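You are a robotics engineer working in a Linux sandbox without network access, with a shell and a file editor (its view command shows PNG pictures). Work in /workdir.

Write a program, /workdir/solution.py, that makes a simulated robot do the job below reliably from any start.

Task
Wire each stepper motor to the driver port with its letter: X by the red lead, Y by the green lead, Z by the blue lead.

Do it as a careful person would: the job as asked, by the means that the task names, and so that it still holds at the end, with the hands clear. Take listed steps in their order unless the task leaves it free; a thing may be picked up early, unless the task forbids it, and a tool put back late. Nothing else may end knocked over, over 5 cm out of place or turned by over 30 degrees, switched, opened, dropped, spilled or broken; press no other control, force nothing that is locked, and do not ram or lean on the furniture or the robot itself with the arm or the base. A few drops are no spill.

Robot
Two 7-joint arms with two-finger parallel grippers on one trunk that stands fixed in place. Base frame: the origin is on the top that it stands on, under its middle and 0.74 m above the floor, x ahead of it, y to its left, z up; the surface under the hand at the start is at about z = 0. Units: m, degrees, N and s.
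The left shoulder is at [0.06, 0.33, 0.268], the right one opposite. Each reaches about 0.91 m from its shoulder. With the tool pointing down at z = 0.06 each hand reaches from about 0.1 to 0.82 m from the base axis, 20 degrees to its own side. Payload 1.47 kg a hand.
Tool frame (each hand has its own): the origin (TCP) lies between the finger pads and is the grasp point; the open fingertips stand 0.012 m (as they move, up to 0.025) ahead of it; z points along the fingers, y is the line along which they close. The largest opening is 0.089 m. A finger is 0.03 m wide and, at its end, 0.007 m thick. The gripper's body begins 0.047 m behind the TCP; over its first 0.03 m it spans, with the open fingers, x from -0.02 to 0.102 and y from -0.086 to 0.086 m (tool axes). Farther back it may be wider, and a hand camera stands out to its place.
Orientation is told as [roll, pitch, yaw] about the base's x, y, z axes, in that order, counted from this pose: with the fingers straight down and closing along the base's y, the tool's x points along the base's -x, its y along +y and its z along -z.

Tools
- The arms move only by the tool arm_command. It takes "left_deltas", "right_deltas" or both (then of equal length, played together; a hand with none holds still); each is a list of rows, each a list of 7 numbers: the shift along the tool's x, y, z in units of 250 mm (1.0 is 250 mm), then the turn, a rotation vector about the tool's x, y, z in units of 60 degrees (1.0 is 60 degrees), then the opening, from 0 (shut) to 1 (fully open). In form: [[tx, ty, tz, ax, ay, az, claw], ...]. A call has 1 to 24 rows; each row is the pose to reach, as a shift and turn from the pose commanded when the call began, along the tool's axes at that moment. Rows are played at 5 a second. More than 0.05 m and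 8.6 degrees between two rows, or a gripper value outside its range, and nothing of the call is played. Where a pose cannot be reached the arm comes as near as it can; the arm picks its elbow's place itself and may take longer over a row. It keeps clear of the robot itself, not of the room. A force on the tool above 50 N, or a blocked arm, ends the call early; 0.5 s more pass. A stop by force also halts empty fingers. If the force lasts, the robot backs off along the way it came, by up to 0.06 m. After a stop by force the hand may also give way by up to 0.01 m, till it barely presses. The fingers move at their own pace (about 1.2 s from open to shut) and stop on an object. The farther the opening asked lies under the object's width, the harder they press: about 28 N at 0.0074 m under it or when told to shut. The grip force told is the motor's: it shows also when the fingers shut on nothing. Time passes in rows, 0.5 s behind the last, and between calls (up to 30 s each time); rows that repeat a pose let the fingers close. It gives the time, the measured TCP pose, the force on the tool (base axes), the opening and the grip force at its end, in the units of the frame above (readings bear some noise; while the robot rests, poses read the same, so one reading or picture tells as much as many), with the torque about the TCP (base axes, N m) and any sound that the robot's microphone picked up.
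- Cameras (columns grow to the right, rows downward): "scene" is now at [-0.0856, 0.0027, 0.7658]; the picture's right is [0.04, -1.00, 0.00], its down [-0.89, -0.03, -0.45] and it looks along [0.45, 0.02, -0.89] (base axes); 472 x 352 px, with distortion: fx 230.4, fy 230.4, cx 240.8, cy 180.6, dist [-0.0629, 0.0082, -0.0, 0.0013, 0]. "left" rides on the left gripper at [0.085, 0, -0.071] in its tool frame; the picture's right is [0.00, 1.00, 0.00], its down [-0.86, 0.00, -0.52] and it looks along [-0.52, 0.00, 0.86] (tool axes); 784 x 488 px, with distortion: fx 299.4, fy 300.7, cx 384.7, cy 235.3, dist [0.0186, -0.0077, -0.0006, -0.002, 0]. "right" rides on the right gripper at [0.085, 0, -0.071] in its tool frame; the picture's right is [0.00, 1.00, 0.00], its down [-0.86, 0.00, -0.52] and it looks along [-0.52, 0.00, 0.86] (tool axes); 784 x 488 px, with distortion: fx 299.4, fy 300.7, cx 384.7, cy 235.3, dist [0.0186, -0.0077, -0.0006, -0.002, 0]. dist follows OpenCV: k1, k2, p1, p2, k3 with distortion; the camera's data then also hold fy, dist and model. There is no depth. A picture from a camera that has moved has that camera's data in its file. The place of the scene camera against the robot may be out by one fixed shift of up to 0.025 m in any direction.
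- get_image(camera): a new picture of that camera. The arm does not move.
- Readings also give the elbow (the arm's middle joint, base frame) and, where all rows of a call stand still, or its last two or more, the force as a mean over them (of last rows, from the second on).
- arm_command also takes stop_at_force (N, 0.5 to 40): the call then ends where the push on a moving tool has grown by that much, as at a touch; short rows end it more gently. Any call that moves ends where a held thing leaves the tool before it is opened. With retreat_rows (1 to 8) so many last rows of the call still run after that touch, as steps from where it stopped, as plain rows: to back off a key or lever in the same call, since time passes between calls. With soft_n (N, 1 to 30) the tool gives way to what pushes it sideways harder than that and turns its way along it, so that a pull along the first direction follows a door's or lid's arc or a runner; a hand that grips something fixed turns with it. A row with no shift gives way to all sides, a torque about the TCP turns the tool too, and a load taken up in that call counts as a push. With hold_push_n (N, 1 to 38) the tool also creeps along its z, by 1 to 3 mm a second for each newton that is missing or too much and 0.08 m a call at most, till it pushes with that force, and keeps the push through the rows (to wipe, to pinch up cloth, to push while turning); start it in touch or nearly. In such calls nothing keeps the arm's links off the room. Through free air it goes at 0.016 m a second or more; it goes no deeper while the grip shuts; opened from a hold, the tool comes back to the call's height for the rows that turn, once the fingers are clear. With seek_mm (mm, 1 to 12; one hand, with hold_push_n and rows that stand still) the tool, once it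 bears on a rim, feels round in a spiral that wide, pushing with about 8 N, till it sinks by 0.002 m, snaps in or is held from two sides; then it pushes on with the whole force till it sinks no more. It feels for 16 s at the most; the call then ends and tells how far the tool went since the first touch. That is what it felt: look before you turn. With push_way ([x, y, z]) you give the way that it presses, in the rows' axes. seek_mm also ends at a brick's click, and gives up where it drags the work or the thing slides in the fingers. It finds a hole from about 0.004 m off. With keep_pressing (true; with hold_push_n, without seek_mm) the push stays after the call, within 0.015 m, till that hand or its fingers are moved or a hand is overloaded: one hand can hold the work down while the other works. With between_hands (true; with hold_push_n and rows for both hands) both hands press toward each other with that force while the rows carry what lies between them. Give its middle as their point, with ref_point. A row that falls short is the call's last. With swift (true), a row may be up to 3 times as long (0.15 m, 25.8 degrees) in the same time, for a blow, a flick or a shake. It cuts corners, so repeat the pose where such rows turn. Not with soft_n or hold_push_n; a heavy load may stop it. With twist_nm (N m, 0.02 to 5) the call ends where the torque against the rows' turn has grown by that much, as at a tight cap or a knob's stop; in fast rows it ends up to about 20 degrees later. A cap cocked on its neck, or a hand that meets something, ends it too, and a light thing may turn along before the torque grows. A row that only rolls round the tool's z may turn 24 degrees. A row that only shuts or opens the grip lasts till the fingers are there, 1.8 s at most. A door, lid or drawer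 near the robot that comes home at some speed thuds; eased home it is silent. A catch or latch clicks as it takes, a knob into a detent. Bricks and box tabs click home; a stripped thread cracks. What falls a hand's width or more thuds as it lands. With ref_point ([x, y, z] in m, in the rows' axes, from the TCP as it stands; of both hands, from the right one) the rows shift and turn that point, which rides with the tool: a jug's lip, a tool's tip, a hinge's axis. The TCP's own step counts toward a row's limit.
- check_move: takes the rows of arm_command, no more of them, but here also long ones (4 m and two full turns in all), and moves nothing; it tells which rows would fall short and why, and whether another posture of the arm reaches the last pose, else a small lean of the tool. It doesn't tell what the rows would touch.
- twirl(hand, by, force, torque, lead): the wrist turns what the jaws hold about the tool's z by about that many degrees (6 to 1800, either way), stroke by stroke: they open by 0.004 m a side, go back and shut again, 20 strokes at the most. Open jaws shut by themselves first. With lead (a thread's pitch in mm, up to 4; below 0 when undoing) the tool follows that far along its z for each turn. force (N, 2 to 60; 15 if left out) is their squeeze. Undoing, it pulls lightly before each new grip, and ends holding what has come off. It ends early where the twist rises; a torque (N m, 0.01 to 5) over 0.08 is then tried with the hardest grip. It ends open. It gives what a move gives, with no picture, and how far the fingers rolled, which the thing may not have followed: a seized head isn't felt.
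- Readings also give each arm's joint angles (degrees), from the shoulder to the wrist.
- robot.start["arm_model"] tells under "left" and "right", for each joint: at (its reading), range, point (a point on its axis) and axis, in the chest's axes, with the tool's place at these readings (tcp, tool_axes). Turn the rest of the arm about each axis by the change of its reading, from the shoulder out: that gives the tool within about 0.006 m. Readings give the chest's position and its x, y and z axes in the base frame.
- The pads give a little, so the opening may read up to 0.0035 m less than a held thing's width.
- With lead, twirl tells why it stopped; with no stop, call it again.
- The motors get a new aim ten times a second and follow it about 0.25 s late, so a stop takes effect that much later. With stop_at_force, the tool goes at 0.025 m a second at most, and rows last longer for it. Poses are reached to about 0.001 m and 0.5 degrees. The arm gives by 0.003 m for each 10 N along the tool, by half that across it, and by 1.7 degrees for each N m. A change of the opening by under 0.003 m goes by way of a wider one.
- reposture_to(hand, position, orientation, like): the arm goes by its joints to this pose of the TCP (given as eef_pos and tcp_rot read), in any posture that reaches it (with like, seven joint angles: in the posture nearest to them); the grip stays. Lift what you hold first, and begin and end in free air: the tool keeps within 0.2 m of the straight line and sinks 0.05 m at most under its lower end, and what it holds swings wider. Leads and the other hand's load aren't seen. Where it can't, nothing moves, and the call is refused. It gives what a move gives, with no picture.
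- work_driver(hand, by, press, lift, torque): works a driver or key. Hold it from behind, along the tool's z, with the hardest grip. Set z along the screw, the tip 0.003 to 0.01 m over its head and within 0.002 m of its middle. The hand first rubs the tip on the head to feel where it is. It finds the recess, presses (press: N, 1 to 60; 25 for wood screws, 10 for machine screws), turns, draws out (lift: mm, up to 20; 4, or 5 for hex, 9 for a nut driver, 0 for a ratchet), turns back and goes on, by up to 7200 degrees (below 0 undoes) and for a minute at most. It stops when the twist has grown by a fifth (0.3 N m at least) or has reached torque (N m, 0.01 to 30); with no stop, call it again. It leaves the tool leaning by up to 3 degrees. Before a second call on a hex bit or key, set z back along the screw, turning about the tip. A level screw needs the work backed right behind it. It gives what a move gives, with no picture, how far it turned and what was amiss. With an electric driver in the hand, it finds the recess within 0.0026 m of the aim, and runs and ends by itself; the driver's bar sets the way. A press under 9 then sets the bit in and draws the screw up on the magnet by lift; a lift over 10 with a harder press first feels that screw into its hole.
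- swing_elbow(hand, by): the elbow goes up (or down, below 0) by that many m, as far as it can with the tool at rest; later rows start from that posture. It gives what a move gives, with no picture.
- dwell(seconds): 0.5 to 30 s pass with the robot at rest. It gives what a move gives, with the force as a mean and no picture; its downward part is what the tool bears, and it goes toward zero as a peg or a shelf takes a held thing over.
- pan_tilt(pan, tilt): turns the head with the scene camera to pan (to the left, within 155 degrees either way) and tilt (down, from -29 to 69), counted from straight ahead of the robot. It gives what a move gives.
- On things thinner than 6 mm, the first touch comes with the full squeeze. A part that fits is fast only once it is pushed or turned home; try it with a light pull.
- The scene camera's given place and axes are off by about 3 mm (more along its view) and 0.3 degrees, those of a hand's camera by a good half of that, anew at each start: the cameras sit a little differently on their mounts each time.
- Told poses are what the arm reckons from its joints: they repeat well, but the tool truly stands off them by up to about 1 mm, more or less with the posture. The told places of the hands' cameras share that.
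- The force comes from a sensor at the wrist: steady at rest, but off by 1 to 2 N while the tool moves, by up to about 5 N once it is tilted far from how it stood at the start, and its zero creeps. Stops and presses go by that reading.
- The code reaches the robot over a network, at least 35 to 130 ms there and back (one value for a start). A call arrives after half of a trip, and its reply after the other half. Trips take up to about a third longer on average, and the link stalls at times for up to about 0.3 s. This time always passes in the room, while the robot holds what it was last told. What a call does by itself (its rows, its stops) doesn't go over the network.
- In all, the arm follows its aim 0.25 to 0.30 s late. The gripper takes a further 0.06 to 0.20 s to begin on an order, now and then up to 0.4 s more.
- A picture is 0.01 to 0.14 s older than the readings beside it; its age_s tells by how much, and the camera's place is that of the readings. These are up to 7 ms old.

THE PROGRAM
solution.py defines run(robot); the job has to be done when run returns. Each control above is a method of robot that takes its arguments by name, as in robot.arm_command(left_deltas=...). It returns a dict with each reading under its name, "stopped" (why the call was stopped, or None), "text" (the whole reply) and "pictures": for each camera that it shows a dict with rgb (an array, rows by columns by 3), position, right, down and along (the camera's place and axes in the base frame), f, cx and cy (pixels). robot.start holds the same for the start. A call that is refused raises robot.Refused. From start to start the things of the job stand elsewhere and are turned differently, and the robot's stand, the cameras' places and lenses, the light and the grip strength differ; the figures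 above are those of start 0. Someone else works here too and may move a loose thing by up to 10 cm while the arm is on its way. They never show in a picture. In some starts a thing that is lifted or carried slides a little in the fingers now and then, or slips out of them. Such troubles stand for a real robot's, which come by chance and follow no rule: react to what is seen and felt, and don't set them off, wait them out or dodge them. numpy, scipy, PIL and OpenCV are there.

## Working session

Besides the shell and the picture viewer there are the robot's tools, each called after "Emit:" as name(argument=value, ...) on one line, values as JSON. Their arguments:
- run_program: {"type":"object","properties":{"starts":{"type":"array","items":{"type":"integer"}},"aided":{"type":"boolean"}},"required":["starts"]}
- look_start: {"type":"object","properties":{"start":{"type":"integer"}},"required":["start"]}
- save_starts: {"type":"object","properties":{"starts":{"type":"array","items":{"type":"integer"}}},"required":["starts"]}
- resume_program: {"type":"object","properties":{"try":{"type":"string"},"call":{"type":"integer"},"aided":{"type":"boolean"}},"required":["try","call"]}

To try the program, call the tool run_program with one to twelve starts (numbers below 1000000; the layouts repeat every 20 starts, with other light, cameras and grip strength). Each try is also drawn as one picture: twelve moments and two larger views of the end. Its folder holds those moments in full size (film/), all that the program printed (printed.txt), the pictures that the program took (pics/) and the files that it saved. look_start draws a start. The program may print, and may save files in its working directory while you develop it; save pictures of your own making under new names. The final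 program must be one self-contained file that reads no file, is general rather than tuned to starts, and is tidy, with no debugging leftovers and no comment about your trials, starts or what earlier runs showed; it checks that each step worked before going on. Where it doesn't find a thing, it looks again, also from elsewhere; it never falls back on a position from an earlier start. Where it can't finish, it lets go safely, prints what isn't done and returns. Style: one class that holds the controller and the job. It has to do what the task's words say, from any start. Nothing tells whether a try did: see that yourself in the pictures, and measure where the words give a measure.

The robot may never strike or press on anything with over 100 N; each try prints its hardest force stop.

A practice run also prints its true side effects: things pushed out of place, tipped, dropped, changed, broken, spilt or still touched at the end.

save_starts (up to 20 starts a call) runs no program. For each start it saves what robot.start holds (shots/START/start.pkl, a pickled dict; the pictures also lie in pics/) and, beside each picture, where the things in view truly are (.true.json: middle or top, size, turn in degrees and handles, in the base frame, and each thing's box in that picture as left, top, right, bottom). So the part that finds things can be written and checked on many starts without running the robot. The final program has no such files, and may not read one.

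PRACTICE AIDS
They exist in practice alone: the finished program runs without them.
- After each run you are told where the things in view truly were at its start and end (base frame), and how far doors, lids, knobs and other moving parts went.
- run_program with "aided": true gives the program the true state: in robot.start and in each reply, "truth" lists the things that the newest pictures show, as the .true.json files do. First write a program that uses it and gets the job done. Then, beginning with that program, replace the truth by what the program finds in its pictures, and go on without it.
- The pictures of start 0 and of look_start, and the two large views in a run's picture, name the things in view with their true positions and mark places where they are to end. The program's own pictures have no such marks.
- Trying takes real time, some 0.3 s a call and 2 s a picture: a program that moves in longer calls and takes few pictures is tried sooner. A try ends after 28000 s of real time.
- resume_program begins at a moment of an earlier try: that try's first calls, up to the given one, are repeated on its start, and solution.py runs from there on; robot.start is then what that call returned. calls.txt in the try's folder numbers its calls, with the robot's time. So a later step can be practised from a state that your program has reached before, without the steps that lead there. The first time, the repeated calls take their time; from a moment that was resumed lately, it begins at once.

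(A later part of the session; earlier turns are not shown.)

```bash
cd /workdir; cmp solution.py dev/final_b.py && echo same; wc -l solution.py; ls; ls dev
```

```text
same
1100 solution.py
__pycache__
dev
pics
runs
shots
solution.py
start0
view
arm.py
arm_v1.py
arm_v2.py
base.py
build.sh
cam.py
data.py
debug.py
ed.py
exp1.py
exp2.py
exp3.py
exp4.py
final_a.py
final_b.py
final_zyx.py
job.py
job_v1.py
job_v2.py
job_v3.py
job_v4.py
job_v5.py
job_v6.py
job_v7.py
job_zyx.py
kin.py
lg.sh
lib.py
mont.py
pk.py
pn.py
resume.py
sheet.py
t1.py
t10.py
t11.py
t12.py
t13.py
t14.py
t15.py
t16.py
t17.py
t18.py
t19.py
t2.py
t20.py
t21.py
t22.py
t23.py
t24.py
t25.py
t26.py
t27.py
t28.py
t29.py
t3.py
t30.py
t31.py
t32.py
t33.py
t34.py
t35.py
t36.py
t37.py
t38.py
t39.py
t4.py
t40.py
t41.py
t42.py
t43.py
t44.py
t45.py
t46.py
t47.py
t48.py
t49.py
t5.py
t50.py
t51.py
t6.py
t7.py
t8.py
t9.py
vision.py
```

```bash
cd /workdir; cat dev/job.py
```

```text
# Grasps and working poses

HANDS = {"right": -1, "left": 1}
LEADS = {"X": "red", "Y": "green", "Z": "blue"}
DESK = (np.array([0.05, -0.45, -0.005]), np.array([0.58, 0.52, 0.09]))
# Openings of the fingers: to take a plug, and to leave a seated one between its neighbours.
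AJAR, LOOSE = 0.36, 0.29
# The number of setbacks after which the job is given up.
PATIENCE = 40
# The hands' working poses: x, y of the left hand, y of the right hand, z, yaw toward the hand's own side, pitch.
STATIONS = {"lookout": (0.48, 0.20, -0.10, 0.33, 10, 37), "aside": (0.38, 0.52, -0.45, 0.38, 50, 10),
            "watch": (0.46, 0.08, -0.08, 0.23, 50, 65), "catch": (0.393, -0.025, 0.025, 0.173, 50, 65),
            "wide": (0.40, 0.22, -0.18, 0.42, 65, 40), "pair": (0.42, 0.17, -0.10, 0.25, 45, 50)}
# A plug's pose in the tool frame when it is held ready to go in: the fingers lean to its metal tip and leave that free.
GRIP = np.array([-0.019, 0.0, 0.0237]), plug_axes(np.array([-0.9063, 0.0, 0.4226]), np.array([-0.4226, 0.0, -0.9063]))
AIR_VIEWS = (0.08, 0.065), (0.08, -0.065), (0.05,)


def other(hand):
    return "left" if hand == "right" else "right"


def placed(x, y, z, yaw, pitch):
    return np.array([x, y, z]), tool_axes(yaw, pitch)


def station(hand, name):
    x, left, right, z, yaw, pitch = STATIONS[name]
    return placed(x, left if hand == "left" else right, z, HANDS[hand] * yaw, pitch)


def shifted(pose, by):
    return pose[0] + by, pose[1]


def backed(pose, by, across=0.0, under=0.0):
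    """The pose drawn back along the fingers, shifted along their closing line and away from the camera's side."""
    return shifted(pose, pose[1] @ [-under, across, -by])


def compose(pose, local):
    return pose[0] + pose[1] @ local[0], pose[1] @ local[1]


def inverse(pose):
    return -pose[1].T @ pose[0], pose[1].T


def middle_of(plug):
    return plug[0] - 0.0115 * plug[1][:, 0]


def catch_spot(hand):
    return compose(station(hand, "catch"), GRIP)[0]


def hanging(hand, grip, yaw):
    """A pose from which the lead's lower plug hangs where the other hand can catch it."""
    axes = tool_axes(HANDS[hand] * yaw, 45 if grip[1][0, 0] > 0 else 10)
    outward = -axes @ grip[1][:, 0]
    bend = np.arccos(-outward[2])
    arc = 0.045 * ((1 - np.cos(bend)) * unit(outward * [1, 1, 0]) + (bend - np.sin(bend)) * UP)
    return catch_spot(other(hand)) - (axes @ grip[0] + 0.034 * outward + arc - 0.4 * UP), axes


def holding(hand, grip, root, yaw, rise):
    """The pose in which the cord leaves the held plug at root, turned by yaw toward the other hand and rising so steeply."""
    axes = tool_axes(HANDS[hand] * yaw, rise) @ DOWNWARD
    return compose((root + 0.034 * axes[:, 0], axes), inverse(grip))


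def ways_up(hand, grip, end=130):
    """The two ways round by which the wrist can turn to the hanging pose."""
    return [[hanging(hand, grip, yaw), hanging(hand, grip, end)] for yaw in (80, 190)]


def desk_grasp(plug, near):
    """The pose in which to take a plug that lies, with the tool's x the way round that is nearer to near."""
    way = plug[1][:, 0] * np.sign(plug[1][:, 0] @ near)
    place = middle_of(plug)
    return placed(*place[:2], max(place[2], 0.0065) + 0.0215, np.degrees(np.arctan2(-way[1], -way[0])), 0)


def air_grasp(plug):
    """The pose in which to take a hanging plug, and the degrees by which it is tipped to keep off cord and desk."""
    def tipped(angle):
        axes = plug[1] @ turn([0, np.radians(angle), 0])
        return compose((middle_of(plug) + 0.0115 * axes[:, 0], axes), inverse(GRIP))

    def slope(angle):
        return max(abs(tipped(angle)[1][2, 2] + 0.27) - 0.39, 0)

    angle = min(sorted(range(-75, 76, 5), key=abs), key=slope)
    return tipped(angle), angle


def lattice(low, high, step=0.012):
    return np.array(list(itertools.product(*(np.linspace(a, b, 2 + int((b - a) / step)) for a, b in zip(low, high)))))


# Points that fill the fingers, the gripper's body and its camera, in the tool frame.
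HAND_POINTS = np.vstack([lattice((-0.015, -0.023, 0.0), (0.015, 0.023, 0.0252)),
                         lattice((-0.015, -0.04, -0.02), (0.015, 0.04, 0.0)),
                         lattice((-0.022, -0.06, -0.07), (0.022, 0.06, -0.035)),
                         lattice((-0.035, -0.05, -0.14), (0.035, 0.05, -0.08)),
                         lattice((0.075, -0.015, -0.095), (0.105, 0.015, -0.06))])


class Wiring:
    """Takes the leads in their order, each by both plugs, and seats these in the ports with its letter."""

    def __init__(self, robot):
        self.robot, self.state = robot, robot.start
        self.troubles = (RuntimeError, ValueError, robot.Refused)
        chest = np.array(self.state["chest position"]), np.array(self.state["chest axes"])
        self.arms = {hand: make_arm(self.state["arm_model"][hand], side, *chest) for hand, side in HANDS.items()}
        self.camera_shifts = {hand: camera_shift(self.state["pictures"][hand], *self.pose(hand), self.gap(hand))[0]
                              for hand in HANDS}
        self.openings = dict.fromkeys(HANDS, 1.0)
        self.grips = {}  # for each hand that holds a plug, the plug's pose in the tool frame
        self.bends = {}  # and the degrees by which the cord is bent behind it
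        self.ready = set()  # the hands whose plug can go into a port as it is held
        self.rows = {}  # the rows of ports as last seen
        self.seated = []  # letter and row of each port that has its plug
        self.doubted = set()  # those of them that looked empty at the last survey
        self.letter = None  # the lead in work
        self.setbacks = 0
        self.streak = 0  # setbacks since the last step that worked

    # Controller

    def pose(self, hand):
        roll, pitch, yaw = self.state[hand + "_tcp_rot"]
        return np.array(self.state[hand + "_eef_pos"]), tool_axes(yaw, pitch, roll)

    def gap(self, hand):
        return self.state[hand + "_finger_gap"]

    def force(self, hand):
        return self.state[hand + "_ft_force"]

    def joints(self, hand):
        return np.array(self.state[hand + "_joint angles"])

    def ways(self, targets, step, angle=8.0):
        """The poses of the hands, step by step, on the straight ways to their targets."""
        count = max(len(between(self.pose(hand), pose, step, angle)) for hand, pose in targets.items())
        ways = [between(self.pose(hand), pose, step, angle, count) for hand, pose in targets.items()]
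        return [dict(zip(targets, poses)) for poses in zip(*ways)]

    def deltas(self, rows):
        def row(hand, pose):
            shift, spin = compose(inverse(self.pose(hand)), pose)
            return [*(shift / 0.25).tolist(), *(Rotation.from_matrix(spin).as_rotvec(degrees=True) / 60).tolist(),
                    self.openings[hand]]

        return {hand + "_deltas": [row(hand, poses[hand]) for poses in rows] for hand in rows[0]}

    def heard(self, sound):
        return sound in (self.state.get("heard") or "")

    def holds_flat(self, hand):
        """Whether the fingers are as far apart as a plug's body is wide."""
        return 0.014 < self.gap(hand) < 0.0165

    def take(self, reply):
        """Takes over the readings of a reply and checks that the plugs are still held or seated."""
        self.state = reply
        if self.heard("snap"):
            return
        slid = {hand for hand in self.ready if not self.holds_flat(hand)}
        lost = {hand for hand in self.grips if self.gap(hand) < 0.002}
        self.ready -= slid
        self.grips = {hand: grip for hand, grip in self.grips.items() if hand not in lost}
        if self.heard("pop") and len(self.done(self.letter)) == 1:
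            self.seated.remove((self.letter, *self.done(self.letter)))
            raise RuntimeError("a plug was pulled out of its port")
        if slid or lost:
            raise RuntimeError("a plug slipped out of the fingers" if lost else "a plug slid in the fingers")

    def command(self, rows, **options):
        self.take(self.robot.arm_command(**self.deltas(rows), **options))

    def move(self, targets, step=0.035, touch=None):
        """Moves the hands together, each straight to its pose; False if a touch of that force ended the move."""
        wary = touch or self.streak or any(hand in self.grips or min(pose[0][2], self.pose(hand)[0][2]) < 0.19
                                           for hand, pose in targets.items())
        calm = {hand: self.force(hand) for hand in targets}
        for leg in self.ways(targets, min(0.16, 22 * step), 30.0):
            rows = self.ways(leg, step)
            if "every row is in reach" not in self.robot.check_move(**self.deltas(rows))["text"]:
                raise RuntimeError("a pose is out of reach")
            load = max(math.dist(self.force(hand), calm[hand]) for hand in targets)
            guard = {"stop_at_force": touch or max(7 - load, 5)} if wary else {}
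            self.command(rows, **guard)
            if self.state["stopped"] and touch:
                return False
            if self.state["stopped"]:
                if len(self.grips) == 2:
                    self.let_go(min(HANDS, key=lambda hand: (hand in self.ready, self.pose(hand)[0][2])), 0.6)
                raise RuntimeError("a move was stopped")
            for hand in targets:
                self.mind_elbow(hand)
        return True

    def attempt(self, action, *arguments):
        """Does something whose failure must not keep the robot from what follows."""
        with contextlib.suppress(*self.troubles):
            action(*arguments)

    def swivel(self, hand):
        return elbow_swivel(self.arms[hand], arm_frames(self.arms[hand], self.joints(hand))[2])[0]

    def reposture(self, hand, pose, joints):
        """Goes by the joints to the pose, in about that posture; False if there is no way."""
        angles = Rotation.from_matrix(pose[1] @ DOWNWARD).as_euler("xyz", degrees=True)
        try:
            self.take(self.robot.reposture_to(hand=hand, position=pose[0].tolist(), orientation=angles.tolist(),
                                              like=joints.tolist()))
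        except self.robot.Refused:
            return False
        return True

    def mind_elbow(self, hand):
        """Brings an elbow that has drifted back to its place, while the hand is in free air."""
        arm, pose = self.arms[hand], self.pose(hand)
        if pose[0][2] < 0.07 or abs(self.swivel(hand) - SWIVEL) < 10:
            return
        for swivel in np.arange(self.swivel(hand), 5, 20) + 20:
            joints = solve_arm(arm, pose, self.joints(hand), swivel, 20)
            if joints is None or not self.reposture(hand, pose, joints):
                return
        if (goal := solve_arm(arm, pose, self.joints(hand), rounds=20)) is not None:
            rise = arm_frames(arm, goal)[2][3, 2] - arm_frames(arm, self.joints(hand))[2][3, 2]
            with contextlib.suppress(self.robot.Refused):
                self.take(self.robot.swing_elbow(hand=hand, by=float(rise)))

    def spare(self, hand, way):
        return follow(self.arms[hand], self.joints(hand), [self.pose(hand)] + way)

    def travel(self, hand, way):
        """Brings the hand to the way's first pose, in a posture that can follow the rest."""
        arm = self.arms[hand]
        if self.joints(hand)[1] < 0 or self.swivel(hand) < 15 or self.spare(hand, way) < min(8, spare_along(arm, way) - 2):
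            for swivel in (SWIVEL, SWIVEL - 15, SWIVEL + 15):
                if (joints := posture(arm, way[0], swivel)) is not None and self.reposture(hand, way[0], joints):
                    break
        self.move({hand: way[0]})

    def withdraw(self, hand):
        """Draws a hand that is down among the things back along its fingers."""
        for back in (0.06, 0.0):
            if self.pose(hand)[0][2] < 0.13:
                self.attempt(self.move, {hand: shifted(backed(self.pose(hand), back), 0.07 * UP)}, 0.02)

    def set_fingers(self, hand, opening):
        self.openings[hand] = opening
        self.command([{hand: self.pose(hand)}] * 2)

    def close_on(self, hand, plug, least=0.009):
        """Shuts the fingers and notes how the plug sits between them."""
        self.set_fingers(hand, 0.0)
        if self.gap(hand) < least:
            self.open_and_back_off(hand, AJAR)
            raise RuntimeError("the fingers missed the lead")
        place, axes = compose(inverse(self.pose(hand)), plug)
        way = unit(axes[:, 0] * [1, 0, 1])
        self.grips[hand] = middle_of((place, axes)) * [1, 0, 1] + 0.0115 * way, plug_axes(way, -UP)
        self.bends[hand] = 0.0

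    def let_go(self, hand, opening):
        self.grips.pop(hand, None)
        self.ready.discard(hand)
        self.set_fingers(hand, opening)

    def open_and_back_off(self, hand, opening):
        self.let_go(hand, opening)
        self.move({hand: backed(self.pose(hand), 0.05)}, 0.015)

    def look(self, hand):
        picture = self.robot.get_image(camera=hand)["pictures"][hand]
        return make_view(picture, self.pose(hand)[1] @ self.camera_shifts[hand])

    def look_round(self, hand, pose, *offsets):
        """Views from beside and behind a pose of the tool."""
        views = []
        for offset in offsets:
            self.move({hand: backed(pose, *offset)}, 0.03)
            views.append(self.look(hand))
        return views

    # Finding things

    def note_rows(self, views):
        """Notes where the rows of ports are now, as far as they show."""
        for kind, box in BOXES.items():
            rows = [row for view in views if (row := find_row(view, box))
                    and list(row.labels) == list(self.rows.get(kind, row).labels)]
            if rows:
                self.rows[kind] = max(rows, key=lambda row: row.score)

    def vary(self, *choices):
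        """Another one of the choices after each setback."""
        return choices[self.setbacks % len(choices)]

    def survey(self):
        """Looks down on the work with both hands, from another place after each setback."""
        for hand, side in HANDS.items():
            offset = self.vary((0, 0, 0), (0.01, 0.1 * side, 0.02), (-0.02, -0.03 * side, -0.02))
            self.travel(hand, [shifted(station(hand, "lookout"), offset)])
        views = [self.look(hand) for hand in HANDS]
        self.note_rows(views)
        if len(self.rows) < len(BOXES) or np.ptp([row.middle[0] for row in self.rows.values()]) < 0.04:
            self.rows = {}
            raise RuntimeError("the two rows of labels are not in sight")
        missing = {port for port in self.seated if self.shows_empty(views, *port)}
        self.seated = [port for port in self.seated if port not in missing & self.doubted]
        self.doubted = missing - self.doubted
        if missing:
            raise RuntimeError("a plug does not show in its port")
        return views

    def seat(self, letter, kind):
        """The pose of a plug that is home in that port."""
< truncated lines 327-389 >
...}, 0.003, touch=4)
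        self.close_on(hand, part, 0.002)
        try:
            self.move({hand: way[2]}, 0.025)
        finally:
            self.put_down()
        raise RuntimeError(f"the {LEADS[self.letter]} lead had to be laid out anew")

    def pick(self, views):
        """Picks one plug of the loose lead off the desk and lifts it."""
        hand, plug, way = self.reach_for(find_plugs(views, LEADS[self.letter], *DESK)[:2])
        grasp = way[1]
        inward = np.sign(grasp[1][:, 1] @ ([0.45, 0.07, 0.0] - grasp[0]))
        views = self.look_round(hand, grasp, (0.12, 0.09 * inward, 0.03), (0.12, -0.04 * inward, 0.03), (0.05,))
        plug = self.nearest_plug(views, middle_of(plug), 0.025)
        grasp = desk_grasp(plug, grasp[1][:, 0])
        self.move({hand: shifted(grasp, 0.018 * UP)}, 0.015)
        self.move({hand: grasp}, 0.004, touch=6)
        self.close_on(hand, plug)
        self.move({hand: way[2]}, 0.025)

    def hang(self, hand):
        """Lifts the held plug till the lead hangs free; after two misses less high, as a looped cord hangs short."""
        way = max(ways_up(hand, self.grips[hand], self.vary(130, 165, 100)), key=lambda way: self.spare(hand, way))
        if self.pose(hand)[0][2] < 0.24:
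            self.move({hand: shifted(self.pose(hand), 0.12 * UP)}, 0.025)
        if self.pose(hand)[0][2] < 0.44:
            self.travel(other(hand), [station(other(hand), "aside")])
            self.travel(hand, way)
        self.move({hand: shifted(way[1], -0.08 * (self.streak % 4 > 1) * UP)}, 0.025)

    def present(self, hand, plug):
        """Turns and shifts the holding hand till the hanging plug shows this hand a broad face."""
        holder, options = other(hand), []
        spot = catch_spot(hand)
        spot[2] = np.clip(plug[0][2], spot[2] - 0.01, spot[2] + 0.02)
        for spin, sign in itertools.product(range(-100, 101, 10), (1, -1)):
            change = turn(np.radians(spin) * UP)
            motion = spot - change @ plug[0], change
            hold, offered = compose(motion, self.pose(holder)), compose(motion, (plug[0], plug[1] * [1, sign, sign]))
            grasp, tipped = air_grasp(offered)
            stray = np.degrees(np.arccos(np.clip(grasp[1][:, 2] @ station(hand, "catch")[1][:, 2], -1, 1)))
            if stray < 50:
                way = [backed(grasp, *offset) for offset in AIR_VIEWS] + [grasp]
                spare = min(self.spare(holder, [hold]), self.spare(hand, way))
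                steep = max(-grasp[1][2, 2] - 0.5, 0)
                if spare > 0:
                    options.append((3 * min(spare, 15) - stray - abs(spin) / 10 - 150 * steep - 50 * bool(tipped), hold, offered))
        if not options:
            raise RuntimeError("the plug hangs too far askew")
        _, hold, offered = max(options, key=lambda option: option[0])
        self.move({holder: hold}, 0.015)
        self.take(self.robot.dwell(seconds=2))
        return offered

    def catch(self, hand):
        """Lets the lead hang from the other hand and takes its lower plug, if possible ready to go in."""
        holder, watch = other(hand), station(hand, "watch")
        self.openings[hand] = AJAR
        self.hang(holder)
        self.travel(hand, [shifted(watch, [0.0, 0.1 * HANDS[hand], 0.05]), watch, station(hand, "catch"), station(hand, "pair")])
        self.take(self.robot.dwell(seconds=3))
        views = self.look_round(hand, watch, (0.0, 0.06), (0.0, -0.06))
        plug = self.nearest_plug(views, catch_spot(hand), np.array([0.15, 0.15, 0.1]))
        self.move({hand: watch}, 0.025)
        offered = self.present(hand, plug)
        views = self.look_round(hand, air_grasp(offered)[0], *AIR_VIEWS)
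        place, axes = self.nearest_plug(views, middle_of(offered), 0.03, 0.07 + 0.03 * self.streak)
        facing = max(np.vstack([axes.T[1:], -axes.T[1:]]), key=lambda face: face @ offered[1][:, 2])
        plug = place, plug_axes(axes[:, 0], facing)
        grasp, tipped = air_grasp(plug)
        self.move({hand: backed(grasp, 0.03)}, 0.02)
        self.move({hand: grasp}, 0.01)
        self.close_on(hand, plug)
        if not self.holds_flat(hand):
            self.open_and_back_off(hand, AJAR)
            raise RuntimeError("the hanging plug would not sit in the fingers")
        if (-25 if holder in self.ready else -10) <= tipped <= 0:
            self.ready.add(hand)
        elif tipped > 0:
            self.bends[hand] = min(np.degrees(np.arcsin(plug[1][2, 2])), 40.0)
        slack = hanging(holder, self.grips[holder], 130)
        slack[0][2] = min(slack[0][2] - 0.02, self.pose(holder)[0][2])
        self.move({holder: slack, hand: shifted(station(hand, "catch"), 0.02 * UP)}, 0.02)
        if hand not in self.ready:
            raise RuntimeError("the plug hung askew and has to be taken anew")
        if holder in self.ready:
            self.move({holder: station(holder, "wide"), hand: station(hand, "pair")}, 0.025)
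            self.move({holder: station(holder, "pair")}, 0.025)

    def let_hang(self, hand):
        """Draws the lead straight, against any bend behind a plug, then lets this hand's plug hang from the other one."""
        holder = other(hand)
        apart = {each: holding(each, self.grips[each], [0.4, 0.158 * side, 0.45], 90, 12 + self.bends[each])
                 for each, side in HANDS.items()}
        self.move(apart, 0.025)
        self.command([{hand: apart[hand]}] * 24, hold_push_n=5, push_way=(HANDS[hand] * apart[hand][1][1]).tolist())
        self.move({hand: apart[hand]}, 0.025)
        # The hand tips back far enough to keep its camera behind the cord.
        rise = 55 + np.degrees(np.arcsin(self.grips[hand][1][2, 0]))
        below = holding(hand, self.grips[hand], catch_spot(hand) + [0.0, 0.05 * HANDS[hand], 0.065], 70, rise)
        self.move({hand: below, holder: hanging(holder, self.grips[holder], 80)}, 0.025)
        self.open_and_back_off(hand, 0.6)

    def put_down(self):
        """Lays the held lead on the desk before the driver and lets go."""
        x = self.rows["driver"].middle[0] + 0.09
        tethered = len(self.grips) + len(self.done(self.letter)) > 1
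        moves = [{hand: station(hand, "aside")} for hand in HANDS if hand not in self.grips]
        for y, z in ((0.12, 0.2), (0.12, 0.03)) if tethered else ((-0.08, 0.4), (0.2, 0.03)):
            moves.append({hand: holding(hand, grip, [x, y * HANDS[hand], z], 90, 25) for hand, grip in self.grips.items()})
        for targets in moves:
            self.attempt(self.move, targets)
        for hand in list(self.grips):
            self.attempt(self.let_go, hand, 0.5)

    # Plugging in

    def waiting(self, hand, y, yaw):
        return placed(self.rows["driver"].middle[0] + 0.055, y, 0.15, yaw * HANDS[hand], 50)

    def way_in(self, hand, kind, grip):
        """The tool's poses before the driver, above the port and with the plug home."""
        home = compose(self.seat(self.letter, kind), inverse(grip))
        anchor = self.seat(self.letter, "motor")[0][1]
        y = np.clip(home[0][1] + 0.02 * HANDS[hand], anchor - 0.16, anchor + 0.16)
        return [self.waiting(hand, y, 25), shifted(home, 0.055 * UP), home]

    def approach(self, hand, kind, grip):
        """Brings the hand before the driver with the other one beside it, and looks at the ports and the grips."""
        before = self.way_in(hand, kind, grip)[0]
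        self.move({hand: before, other(hand): self.waiting(other(hand), before[0][1] - 0.25 * HANDS[hand], 40)}, 0.025)
        views = {each: self.look(each) for each in HANDS}
        self.note_rows(views.values())
        for each in list(self.ready):
            self.check_grip(each, views[each])

    def check_grip(self, hand, view):
        """Corrects for a plug that has slid a little in the fingers; one that slid far must be taken anew."""
        place, axes = self.grips[hand]
        shift = held_plug_shift(view, LEADS[self.letter], *compose(self.pose(hand), (place, axes)))
        if shift is None or abs(shift) > 0.005:
            self.ready.discard(hand)
            raise RuntimeError("a plug sits badly in the fingers")
        self.grips[hand] = place - shift * axes[:, 2], axes

    def sight_label(self, view, kind):
        """Takes the port's place from its label at close range, unless a cord covers that."""
        row = self.rows[kind]
        label = find_label(view, BOXES[kind], row.labels[self.letter], row.yaw, 0.008)
        if label.score > 0.7 and max(label.letters, key=label.letters.get) == self.letter:
            row.labels[self.letter] = label.place
        elif label.score > 0.85:
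            raise RuntimeError(f"the {kind}'s {self.letter} label is not where it was")

    def press(self, hand, way, force, **options):
        self.command([{hand: pose} for pose in way], hold_push_n=force, push_way=(-UP @ self.pose(hand)[1]).tolist(), **options)

    def push_home(self, hand, home, aside):
        """Sets the plug down aside of the port, slides it there, and presses; True once it snaps."""
        if not self.move({hand: shifted(home, aside + 0.022 * UP)}, 0.005, touch=8):
            return False
        self.move({hand: shifted(home, aside + (0.005 if np.any(aside) else -0.002) * UP)}, 0.002, touch=5)
        if np.any(aside):
            self.press(hand, between(self.pose(hand), shifted(self.pose(hand), -aside), 0.0015), 3)
        for force, within, feel in ((16, 0.015, {}), (16, 0.015, {"seek_mm": 4}), (24, 0.008, {})):
            if not self.heard("snap") and self.pose(hand)[0][2] < home[0][2] + within:
                self.press(hand, [self.pose(hand)] * 8, force, **feel)
        return self.heard("snap")

    def insert(self, hand, kind):
        """Seats the hand's plug in the port with its letter and lets go."""
        self.approach(hand, kind, self.grips[hand])
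        before, above, home = self.way_in(hand, kind, self.grips[hand])
        self.move({hand: above}, 0.02)
        view = self.look(hand)
        self.check_grip(hand, view)
        self.sight_label(view, kind)
        home = self.way_in(hand, kind, self.grips[hand])[-1]
        # Sliding in from the side shoves away a cord that lies over the port.
        aside = np.dot([(0, 0), (0.018, 0.01), (0.018, -0.01)][self.streak % 3], level(self.rows[kind].yaw))
        if not self.push_home(hand, home, aside):
            if self.streak % 3 == 2:
                self.ready.discard(hand)
            self.move({hand: shifted(self.pose(hand), 0.04 * UP)}, 0.004, touch=15)
            raise RuntimeError("the plug did not snap home")
        self.seated.append((self.letter, kind))
        self.open_and_back_off(hand, LOOSE)
        self.retreat(hand, shifted(before, [0.04, 0.0, 0.03]))

    def retreat(self, hand, pose):
        """Leaves a seated plug along the fingers, so that loops slide off; if a cord catches, lifts it and leaves steeply."""
        start = self.pose(hand)
        back = next((by for by in (0.08, 0.06, 0.04, 0.02) if self.spare(hand, [backed(start, by), pose]) > 10), 0.0)
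        for rise in (0.0, 0.07):
            if all(self.move({hand: each}, 0.025, touch=4) for each in (shifted(backed(start, back), rise * UP), pose)):
                return
            self.move({hand: start}, 0.025, touch=10)
            if other(hand) in self.grips:
                self.move({other(hand): placed(*start[0][:2] - [0.04, 0.1 * HANDS[hand]], 0.33, 0, 25)}, 0.025)
        raise RuntimeError("the hand is caught in the cord")

    def unplug(self, kind):
        """Takes the lead's seated plug out again, to get at its other one."""
        free = [hand for hand in HANDS if hand not in self.grips]
        hand = max(free, key=lambda hand: spare_along(self.arms[hand], self.way_in(hand, kind, GRIP)))
        for each in free:
            self.openings[each] = LOOSE
            self.travel(each, [station(each, "pair")])
        self.approach(hand, kind, GRIP)
        self.move({hand: backed(self.way_in(hand, kind, GRIP)[-1], 0.045)}, 0.02)
        self.sight_label(self.look(hand), kind)
        before, above, home = self.way_in(hand, kind, GRIP)
        self.move({hand: home}, 0.005, touch=6)
        self.close_on(hand, self.seat(self.letter, kind))
        self.seated.remove((self.letter, kind))
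        self.move({hand: shifted(home, 0.02 * UP)}, 0.002, touch=25)
        if self.holds_flat(hand):
            self.ready.add(hand)
        self.move({hand: above}, 0.01)
        self.move({hand: before}, 0.02)

    # The job

    def motor_hand(self):
        """The hand on the motor's side; in doubt the one that leaves the slack on the far side of the ports yet to fill."""
        motor, driver = (self.seat(self.letter, kind)[0][1] for kind in ("motor", "driver"))
        later = [self.seat(letter, "driver")[0][1] - driver for letter in LEADS if not self.done(letter)]
        return "left" if motor - driver + 1.5 * np.mean(later) > 0 else "right"

    def step(self):
        """Does the next thing that the state of the work calls for; False once nothing is left."""
        done = self.done(self.letter)
        if len(done) == 1 and self.ready:
            self.insert(*self.ready, *(set(BOXES) - set(done)))
        elif len(done) == 1:
            self.unplug(*done)
        elif len(self.ready) == 2:
            self.insert(self.motor_hand(), "motor")
        elif len(self.grips) == 2:
            self.let_hang(next(hand for hand in self.grips if hand not in self.ready))
        elif self.grips:
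            self.catch(other(*self.grips))
        else:
            views = self.survey()
            self.letter = next((letter for letter in LEADS if len(self.done(letter)) < len(BOXES)), None)
            if not self.letter:
                return False
            if not self.done(self.letter):
                (self.lay_anew if self.streak % 3 == 2 else self.pick)(views)
        return True

    def tidy(self):
        """After a setback: frees the hands, and lays down a lead that keeps resisting."""
        for hand in HANDS:
            if hand not in self.grips and not self.openings[hand]:
                self.attempt(self.let_go, hand, AJAR)
        if self.grips and (self.streak % 4 == 0 or self.setbacks >= PATIENCE):
            self.put_down()
        for hand in HANDS:
            self.withdraw(hand)

    def run(self):
        while self.setbacks < PATIENCE:
            try:
                if not self.step():
                    print("All three motors are wired.")
                    return
                self.streak = 0
            except self.troubles as setback:
                print(f"Setback: {setback}.")
                self.setbacks += 1
                self.streak += 1
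                self.tidy()
        for letter, kind in itertools.product(LEADS, BOXES):
            if kind not in self.done(letter):
                print(f"Not done: the {LEADS[letter]} lead is not in the {kind}'s {letter} port.")


def run(robot):
    Wiring(robot).run()
```

```bash
cd /workdir; sed -n 322,395p dev/job.py; cat dev/debug.py; cat dev/build.sh; cat dev/ed.py; cat dev/lg.sh; cat dev/t51.py
```

```text
            raise RuntimeError("a plug does not show in its port")
        return views

    def seat(self, letter, kind):
        """The pose of a plug that is home in that port."""
        row = self.rows[kind]
        ahead = level(row.yaw)[0]
        return row.labels[letter] - BOXES[kind].setback * ahead + 0.002 * UP, plug_axes(-UP, ahead)

    def shows_empty(self, views, letter, kind):
        """Whether the views that take in the port all show it without its plug."""
        body = self.seat(letter, kind)[0] + np.linspace(0.006, 0.024, 8)[:, None] * UP
        return 0 <= max(sample(colour_mask(view, LEADS[letter]), project(view, body), -9.0).mean() for view in views) < 0.5

    def done(self, letter):
        return [kind for each, kind in self.seated if each == letter]

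    def clearance(self, pose):
        """How far a hand at that pose stays from the rig, the driver and the seated plugs."""
        blocks = [(self.rows["driver"], (-0.0215, 0.0), (0.034, 0.088, 0.034)),
                  (self.rows["motor"], (-0.0143, -0.027), (0.032, 0.19, 0.039))]
        blocks = [(row.middle, row.yaw, offset, half) for row, offset, half in blocks]
        blocks += [(label, self.rows["motor"].yaw, (-0.0143, -0.052), (0.021, 0.021, 0.072))
                   for label in self.rows["motor"].labels.values()]
        blocks += [(self.seat(*port)[0], self.rows[port[1]].yaw, (0.0, 0.0), (0.007, 0.008, 0.072)) for port in self.seated]
        points = pose[0] + HAND_POINTS @ pose[1].T
        distances = []
        for middle, yaw, offset, half in blocks:
            local = np.column_stack([(points - middle) @ np.transpose(level(yaw)) - offset, points[:, 2]])
            distances.append(np.min(np.max(np.abs(local) - half, axis=1)))
        return min(distances)

    def nearest_plug(self, views, place, reach, limit=0.12):
        """The pose of the lead's plug that is nearest to place, from all views or else from any two of them."""
        for some in [views, *itertools.combinations(views[::-1], 2)]:
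            if plugs := find_plugs(some, LEADS[self.letter], place - reach, place + reach, limit):
                return min(plugs, key=lambda plug: np.linalg.norm(plug[0] - place))
        raise RuntimeError(f"the {LEADS[self.letter]} plug is not where it was expected")

    # Taking a lead

    def reach_for(self, plugs):
        """Brings the hand that suits best over the one of these that it can best take."""
        options = []
        for plug, hand, sign in itertools.product(plugs, HANDS, (1, -1)):
            grasp = desk_grasp(plug, sign * plug[1][:, 0])
            way = [shifted(grasp, 0.28 * UP), grasp, shifted(grasp, 0.32 * UP)]
            room = self.clearance(grasp)
            outlying = max(np.abs(grasp[0][1] + HAND_POINTS @ grasp[1][1]).max() - 0.3, 0)
            for onward in ways_up(hand, compose(inverse(grasp), plug)) + [[]] if room > 0.002 else ():
                if (spare := spare_along(self.arms[hand], way + onward)) > 0:
                    score = min(spare, 20) / (1 if onward else 6) + 4 * sign + 600 * min(room, 0.025) - 100 * outlying
                    options.append((score, hand, plug, way + onward))
        if not options:
            raise RuntimeError(f"no part of the {LEADS[self.letter]} lead lies free to be taken")
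        _, hand, plug, way = max(options, key=lambda option: option[0])
        self.travel(other(hand), [station(other(hand), "aside")])
        self.openings[hand] = AJAR
        self.travel(hand, way)
        return hand, plug, way

    def lay_anew(self, views):
        """Lifts a lead whose plugs cannot be taken by its cord and lays it out on the free desk."""
        spots = free_cord(views, LEADS[self.letter], LEADS.values(), *DESK)
        some = np.random.default_rng(self.setbacks).permutation(len(spots))[:8]
        hand, part, way = self.reach_for([(spots[k][0] + 0.0115 * spots[k][1], plug_axes(spots[k][1], UP)) for k in some])
        self.move({hand: shifted(way[1], 0.018 * UP)}, 0.02, touch=6)
        self.move({hand: shifted(way[1], -0.003 * UP)}, 0.003, touch=4)
        self.close_on(hand, part, 0.002)
        try:
            self.move({hand: way[2]}, 0.025)
        finally:
            self.put_down()
        raise RuntimeError(f"the {LEADS[self.letter]} lead had to be laid out anew")


DEV_PATIENCE, DEV_SEATS = 14, 9
import pickle, traceback, sys, time
np.set_printoptions(precision=1, suppress=True, linewidth=250)


class Spy:
    def __init__(self, robot):
        self._r = robot; self.start = robot.start; self.Refused = robot.Refused
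        self.f = open("log.txt", "w"); self.n = 0; self.calls = 0; self.job = None; self.steps = {}; self.t0 = time.process_time()

    def log(self, *a):
        print(*a, file=self.f, flush=True)

    def where(self):
        names = [f.name for f in traceback.extract_stack() if hasattr(Wiring, f.name) and f.name not in ("run", "command", "move", "look", "__init__", "wire", "step", "take", "look_round")]
        return ">".join(names)

    def __getattr__(self, name):
        def call(**k):
            self.calls += 1
            try:
                r = getattr(self._r, name)(**k)
            except Exception as e:
                self.log(self.calls, self.where(), name, "REFUSED", e); raise
            head = f"{self.calls} {self.where()}"
            if name == "check_move":
                if "every row" not in r["text"]:
                    self.log(head, "CHECK", r["text"][:260])
            elif name == "get_image":
                self.n += 1; j = self.job
                keep = dict(r, state={a: b for a, b in j.state.items() if a not in ("pictures", "arm_model")}, shift=j.camera_shifts, grips=dict(j.grips), rows={a: vars(b) for a, b in j.rows.items()})
                pickle.dump(keep, open(f"{self.n:03d}_{self.where().split('>')[0]}_{k['camera'][0]}.pkl", "wb"))
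                self.log(head, "PIC", self.n, k["camera"])
                if "catch" in self.where() and r.get("truth"):
                    self.log("     true", [(t["centre"], t["yaw"], t["tilt"]) for t in r["truth"] if t["name"] == LEADS[j.letter] + " plug" and t["centre"][2] < 0.3])
                if r.get("truth") and ("insert" in self.where() or "survey" in self.where()):
                    self.log("     truth", *[f"{t['name'][0]}{t['name'].split()[-1][0]}{np.int32(np.round(np.array(t['centre']) * 1000))}" + (f"t{t['tilt']}" if t["name"].endswith("plug") else "") for t in r["truth"] if t["name"].split()[0] in LEADS.values() and t["centre"][2] > 0.02])
                for h in j.grips:
                    p, R = compose(j.pose(h), j.grips[h]); c = p - 0.0047 * R[:, 0]
                    T = [t for t in r.get("truth") or [] if t["name"].endswith("plug") and np.linalg.norm(t["centre"] - c) < 0.03]
                    for t in T:
                        self.log("     held", h, "true-believed(tool mm)", (t["centre"] - c) @ j.pose(h)[1] * 1000, "tilt", t["tilt"], "believed", round(np.degrees(np.arccos(abs(R[2, 0]))), 1))
            else:
                hands = [h for h in HANDS if h + "_deltas" in k or k.get("hand") == h]
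                out = [f"{h[0]} {np.array(r[h + '_eef_pos']) * 1000} {np.int32(np.round(r[h + '_tcp_rot']))} F{np.array(r[h + '_ft_force'])} g{r[h + '_finger_gap'] * 1000:.1f} j{np.int32(r[h + '_joint angles'])} s{elbow_swivel(self.job.arms[h], arm_frames(self.job.arms[h], np.array(r[h + '_joint angles']))[2])[0]:.0f}" for h in hands]
                opts = {a: b for a, b in k.items() if a in ("stop_at_force", "hold_push_n", "seek_mm", "soft_n")}
                self.log(head, "" if name == "arm_command" else name, " | ".join(out), opts or "", (r.get("stopped") or "")[:90], ("HEARD " + str(r["heard"])) if r.get("heard") else "", f"t{r['t']}")
            return r
        return call


def watch(name, show):
    inner = globals()[name]

    def outer(*a, **k):
        r = inner(*a, **k)
        if sys._getframe(1).f_code.co_name not in ("find_plugs", "find_row"):
            SPY.log("    ", name, show(r, *a))
        return r
    globals()[name] = outer


def plug_text(p):
    return f"{p.place * 1000} a{p.axes[:, 0] * 100} w{p.axes[:, 1] * 100} m{p.misfit:.3f}"


FITS = []
_fit_plug = fit_plug


def fit_plug(*a):
    FITS.append(_fit_plug(*a)); return FITS[-1]


def found_text(r, *a):
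    t = " | ".join(plug_text(next(f for f in FITS if f.place is p[0])) for p in r) or f"none; best {min([f.misfit for f in FITS], default=9):.3f}"
    FITS.clear(); return t


watch("find_plugs", found_text)
watch("held_plug_shift", lambda r, *a: r and round(r * 1000, 1))
watch("find_row", lambda r, *a: r and f"{''.join(r.labels)} {r.middle * 1000} yaw {r.yaw:.1f} s{r.score:.2f}")
watch("find_label", lambda r, v, b, p, *a: f"{(r.place - p) * 1000} s{r.score:.2f} " + " ".join(f"{c}{s:.2f}" for c, s in r.letters.items()))


def print(*a, file=None, _print=print, **k):
    if file is None and "SPY" in globals():
        SPY.log("!!!!", *a)
    _print(*a, file=file, **k)


_stands = Wiring.shows_empty



def stands(self, views, letter, kind):
    body = self.seat(letter, kind)[0] + np.linspace(0.006, 0.024, 8)[:, None] * UP
    SPY.log("     stands", letter, kind, [round(float(sample(colour_mask(v, LEADS[letter]), project(v, body), -9.0).mean()), 2) for v in views])
    return _stands(self, views, letter, kind)


Wiring.shows_empty = stands


def PATIENCE_DEV():
    globals()["PATIENCE"] = DEV_PATIENCE
    step = Wiring.step

    def limited(self):
        keep = {k: v for k, v in vars(self).items() if k not in ("robot", "troubles")}
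        keep["state"] = {a: b for a, b in self.state.items() if a not in ("pictures", "arm_model")}
        SPY.steps[SPY.calls] = pickle.dumps(keep); pickle.dump(SPY.steps, open("steps.dat", "wb"))
        SPY.log("STEP", SPY.calls, self.letter, "grips", *self.grips, "ready", *self.ready, "seated", *self.seated)
        if len(self.seated) >= DEV_SEATS:
            self.survey(); return False
        return step(self)
    Wiring.step = limited


def run(robot):
    global SPY
    SPY = Spy(robot)
    if "RESUME" in globals():
        SPY.job = job = Wiring.__new__(Wiring)
        vars(job).update(pickle.loads(RESUME[1]), robot=SPY, troubles=(RuntimeError, ValueError, robot.Refused)); SPY.calls = RESUME[0]; job.setbacks = min(job.setbacks, RESUME[2])
    else:
        SPY.job = job = Wiring(SPY)
    try:
        PATIENCE_DEV()
        job.run()
    except Exception:
        SPY.log(traceback.format_exc()); print(traceback.format_exc()[-500:])
    SPY.log("cpu", time.process_time() - SPY.t0)
cd /workdir
if [ "$1" = final ]; then cat dev/vision.py dev/arm.py dev/job.py > solution.py; else cat dev/vision.py dev/arm.py dev/job.py dev/debug.py > solution.py; fi
python3 -m py_compile solution.py
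class Ed:
    def __init__(self,p): self.p=p; self.s=open(p).read()
    def rep(self,a,b):
        assert self.s.count(a)==1,(self.s.count(a),a)
        self.s=self.s.replace(a,b)
    def cut(self,a,b,new):
        i=self.s.index(a); j=self.s.index(b,i) if b else len(self.s)
        self.s=self.s[:i]+new+self.s[j:]
    def save(self): open(self.p,'w').write(self.s)
# compact log view: run [pattern]
sed -E 's/ +/ /g; s/\[ /[/g; s/ \]/]/g; s/the force on the tool changed.*( t[0-9.]+)$/FORCE\1/; s/it sank and bears.*(HEARD.*)$/sank \1/; s/.stop_at_force./saf/; s/.hold_push_n./push/' /workdir/runs/$1/log.txt | grep -E "${2:-.}" | cut -c1-${3:-210}
exec(open('dev/lib.py').read())
d='runs/032_start240'
steps=pickle.load(open(d+'/steps.dat','rb'))
J=Wiring.__new__(Wiring); vars(J).update(pickle.loads(list(steps.values())[1]))
for hand,side in HANDS.items():
    for yaw in (0,-30,-50,-70,-90,-110):
        print(hand,yaw,[ (p,z,round(spare_along(J.arms[hand],[placed(0.41,0.06,0.35,side*yaw,10),placed(0.41,0.06-0.05*side,z,side*yaw,p)]))) for p in (-60,-75,-85) for z in (0.22,0.28,0.35)])
    for grip in (GRIP,(np.array([0.0115,0,0.0215]),plug_axes(np.array([1.,0,0]),-UP)),(np.array([-0.0115,0,0.0215]),plug_axes(np.array([-1.,0,0]),-UP))):
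        print(hand,'far',[ (e,[round(spare_along(J.arms[hand],[hanging(hand,grip,e),shifted(hanging(hand,grip,e),o)])) for o in ([0.08,0,0.05],[0.1,0,0.08],[0.05,0,0.1])]) for e in (130,165,100)])
        print(hand,'down',[round(spare_along(J.arms[hand],[holding(hand,grip,[0.4,y0,0.4],90,25),holding(hand,grip,[0.4,y1,0.03],90,25)])) for y0,y1 in ((-0.08*side,0.2*side),(0.06-0.13*side,0.06+0.13*side))])
def over(J,letter,views):
    row = J.rows["driver"]
    top = row.middle + lattice((-0.05, -0.08, 0.003), (0.005, 0.08, 0.02), 0.004) @ np.array([*level(row.yaw), UP])
    seen = np.min([sample(colour_mask(view, LEADS[letter]), project(view, top)) for view in views], axis=0)
    return int(np.sum(seen > 0.5))
for d in sorted(glob.glob('runs/03[012]_*')):
    steps=pickle.load(open(d+'/steps.dat','rb'))
    J=Wiring.__new__(Wiring); vars(J).update(pickle.loads(list(steps.values())[1]))
    fs=sorted(glob.glob(d+'/*survey*.pkl')); out=[]
    for a,b in list(zip(fs[::2],fs[1::2]))[:(3 if '032' in d else 1)]:
        views=[load(d[5:],int(f.split('/')[-1][:3])) for f in (a,b)]
        out.append([over(J,L,views) for L in LEADS])
    print(d[5:],out,end='; ')
```

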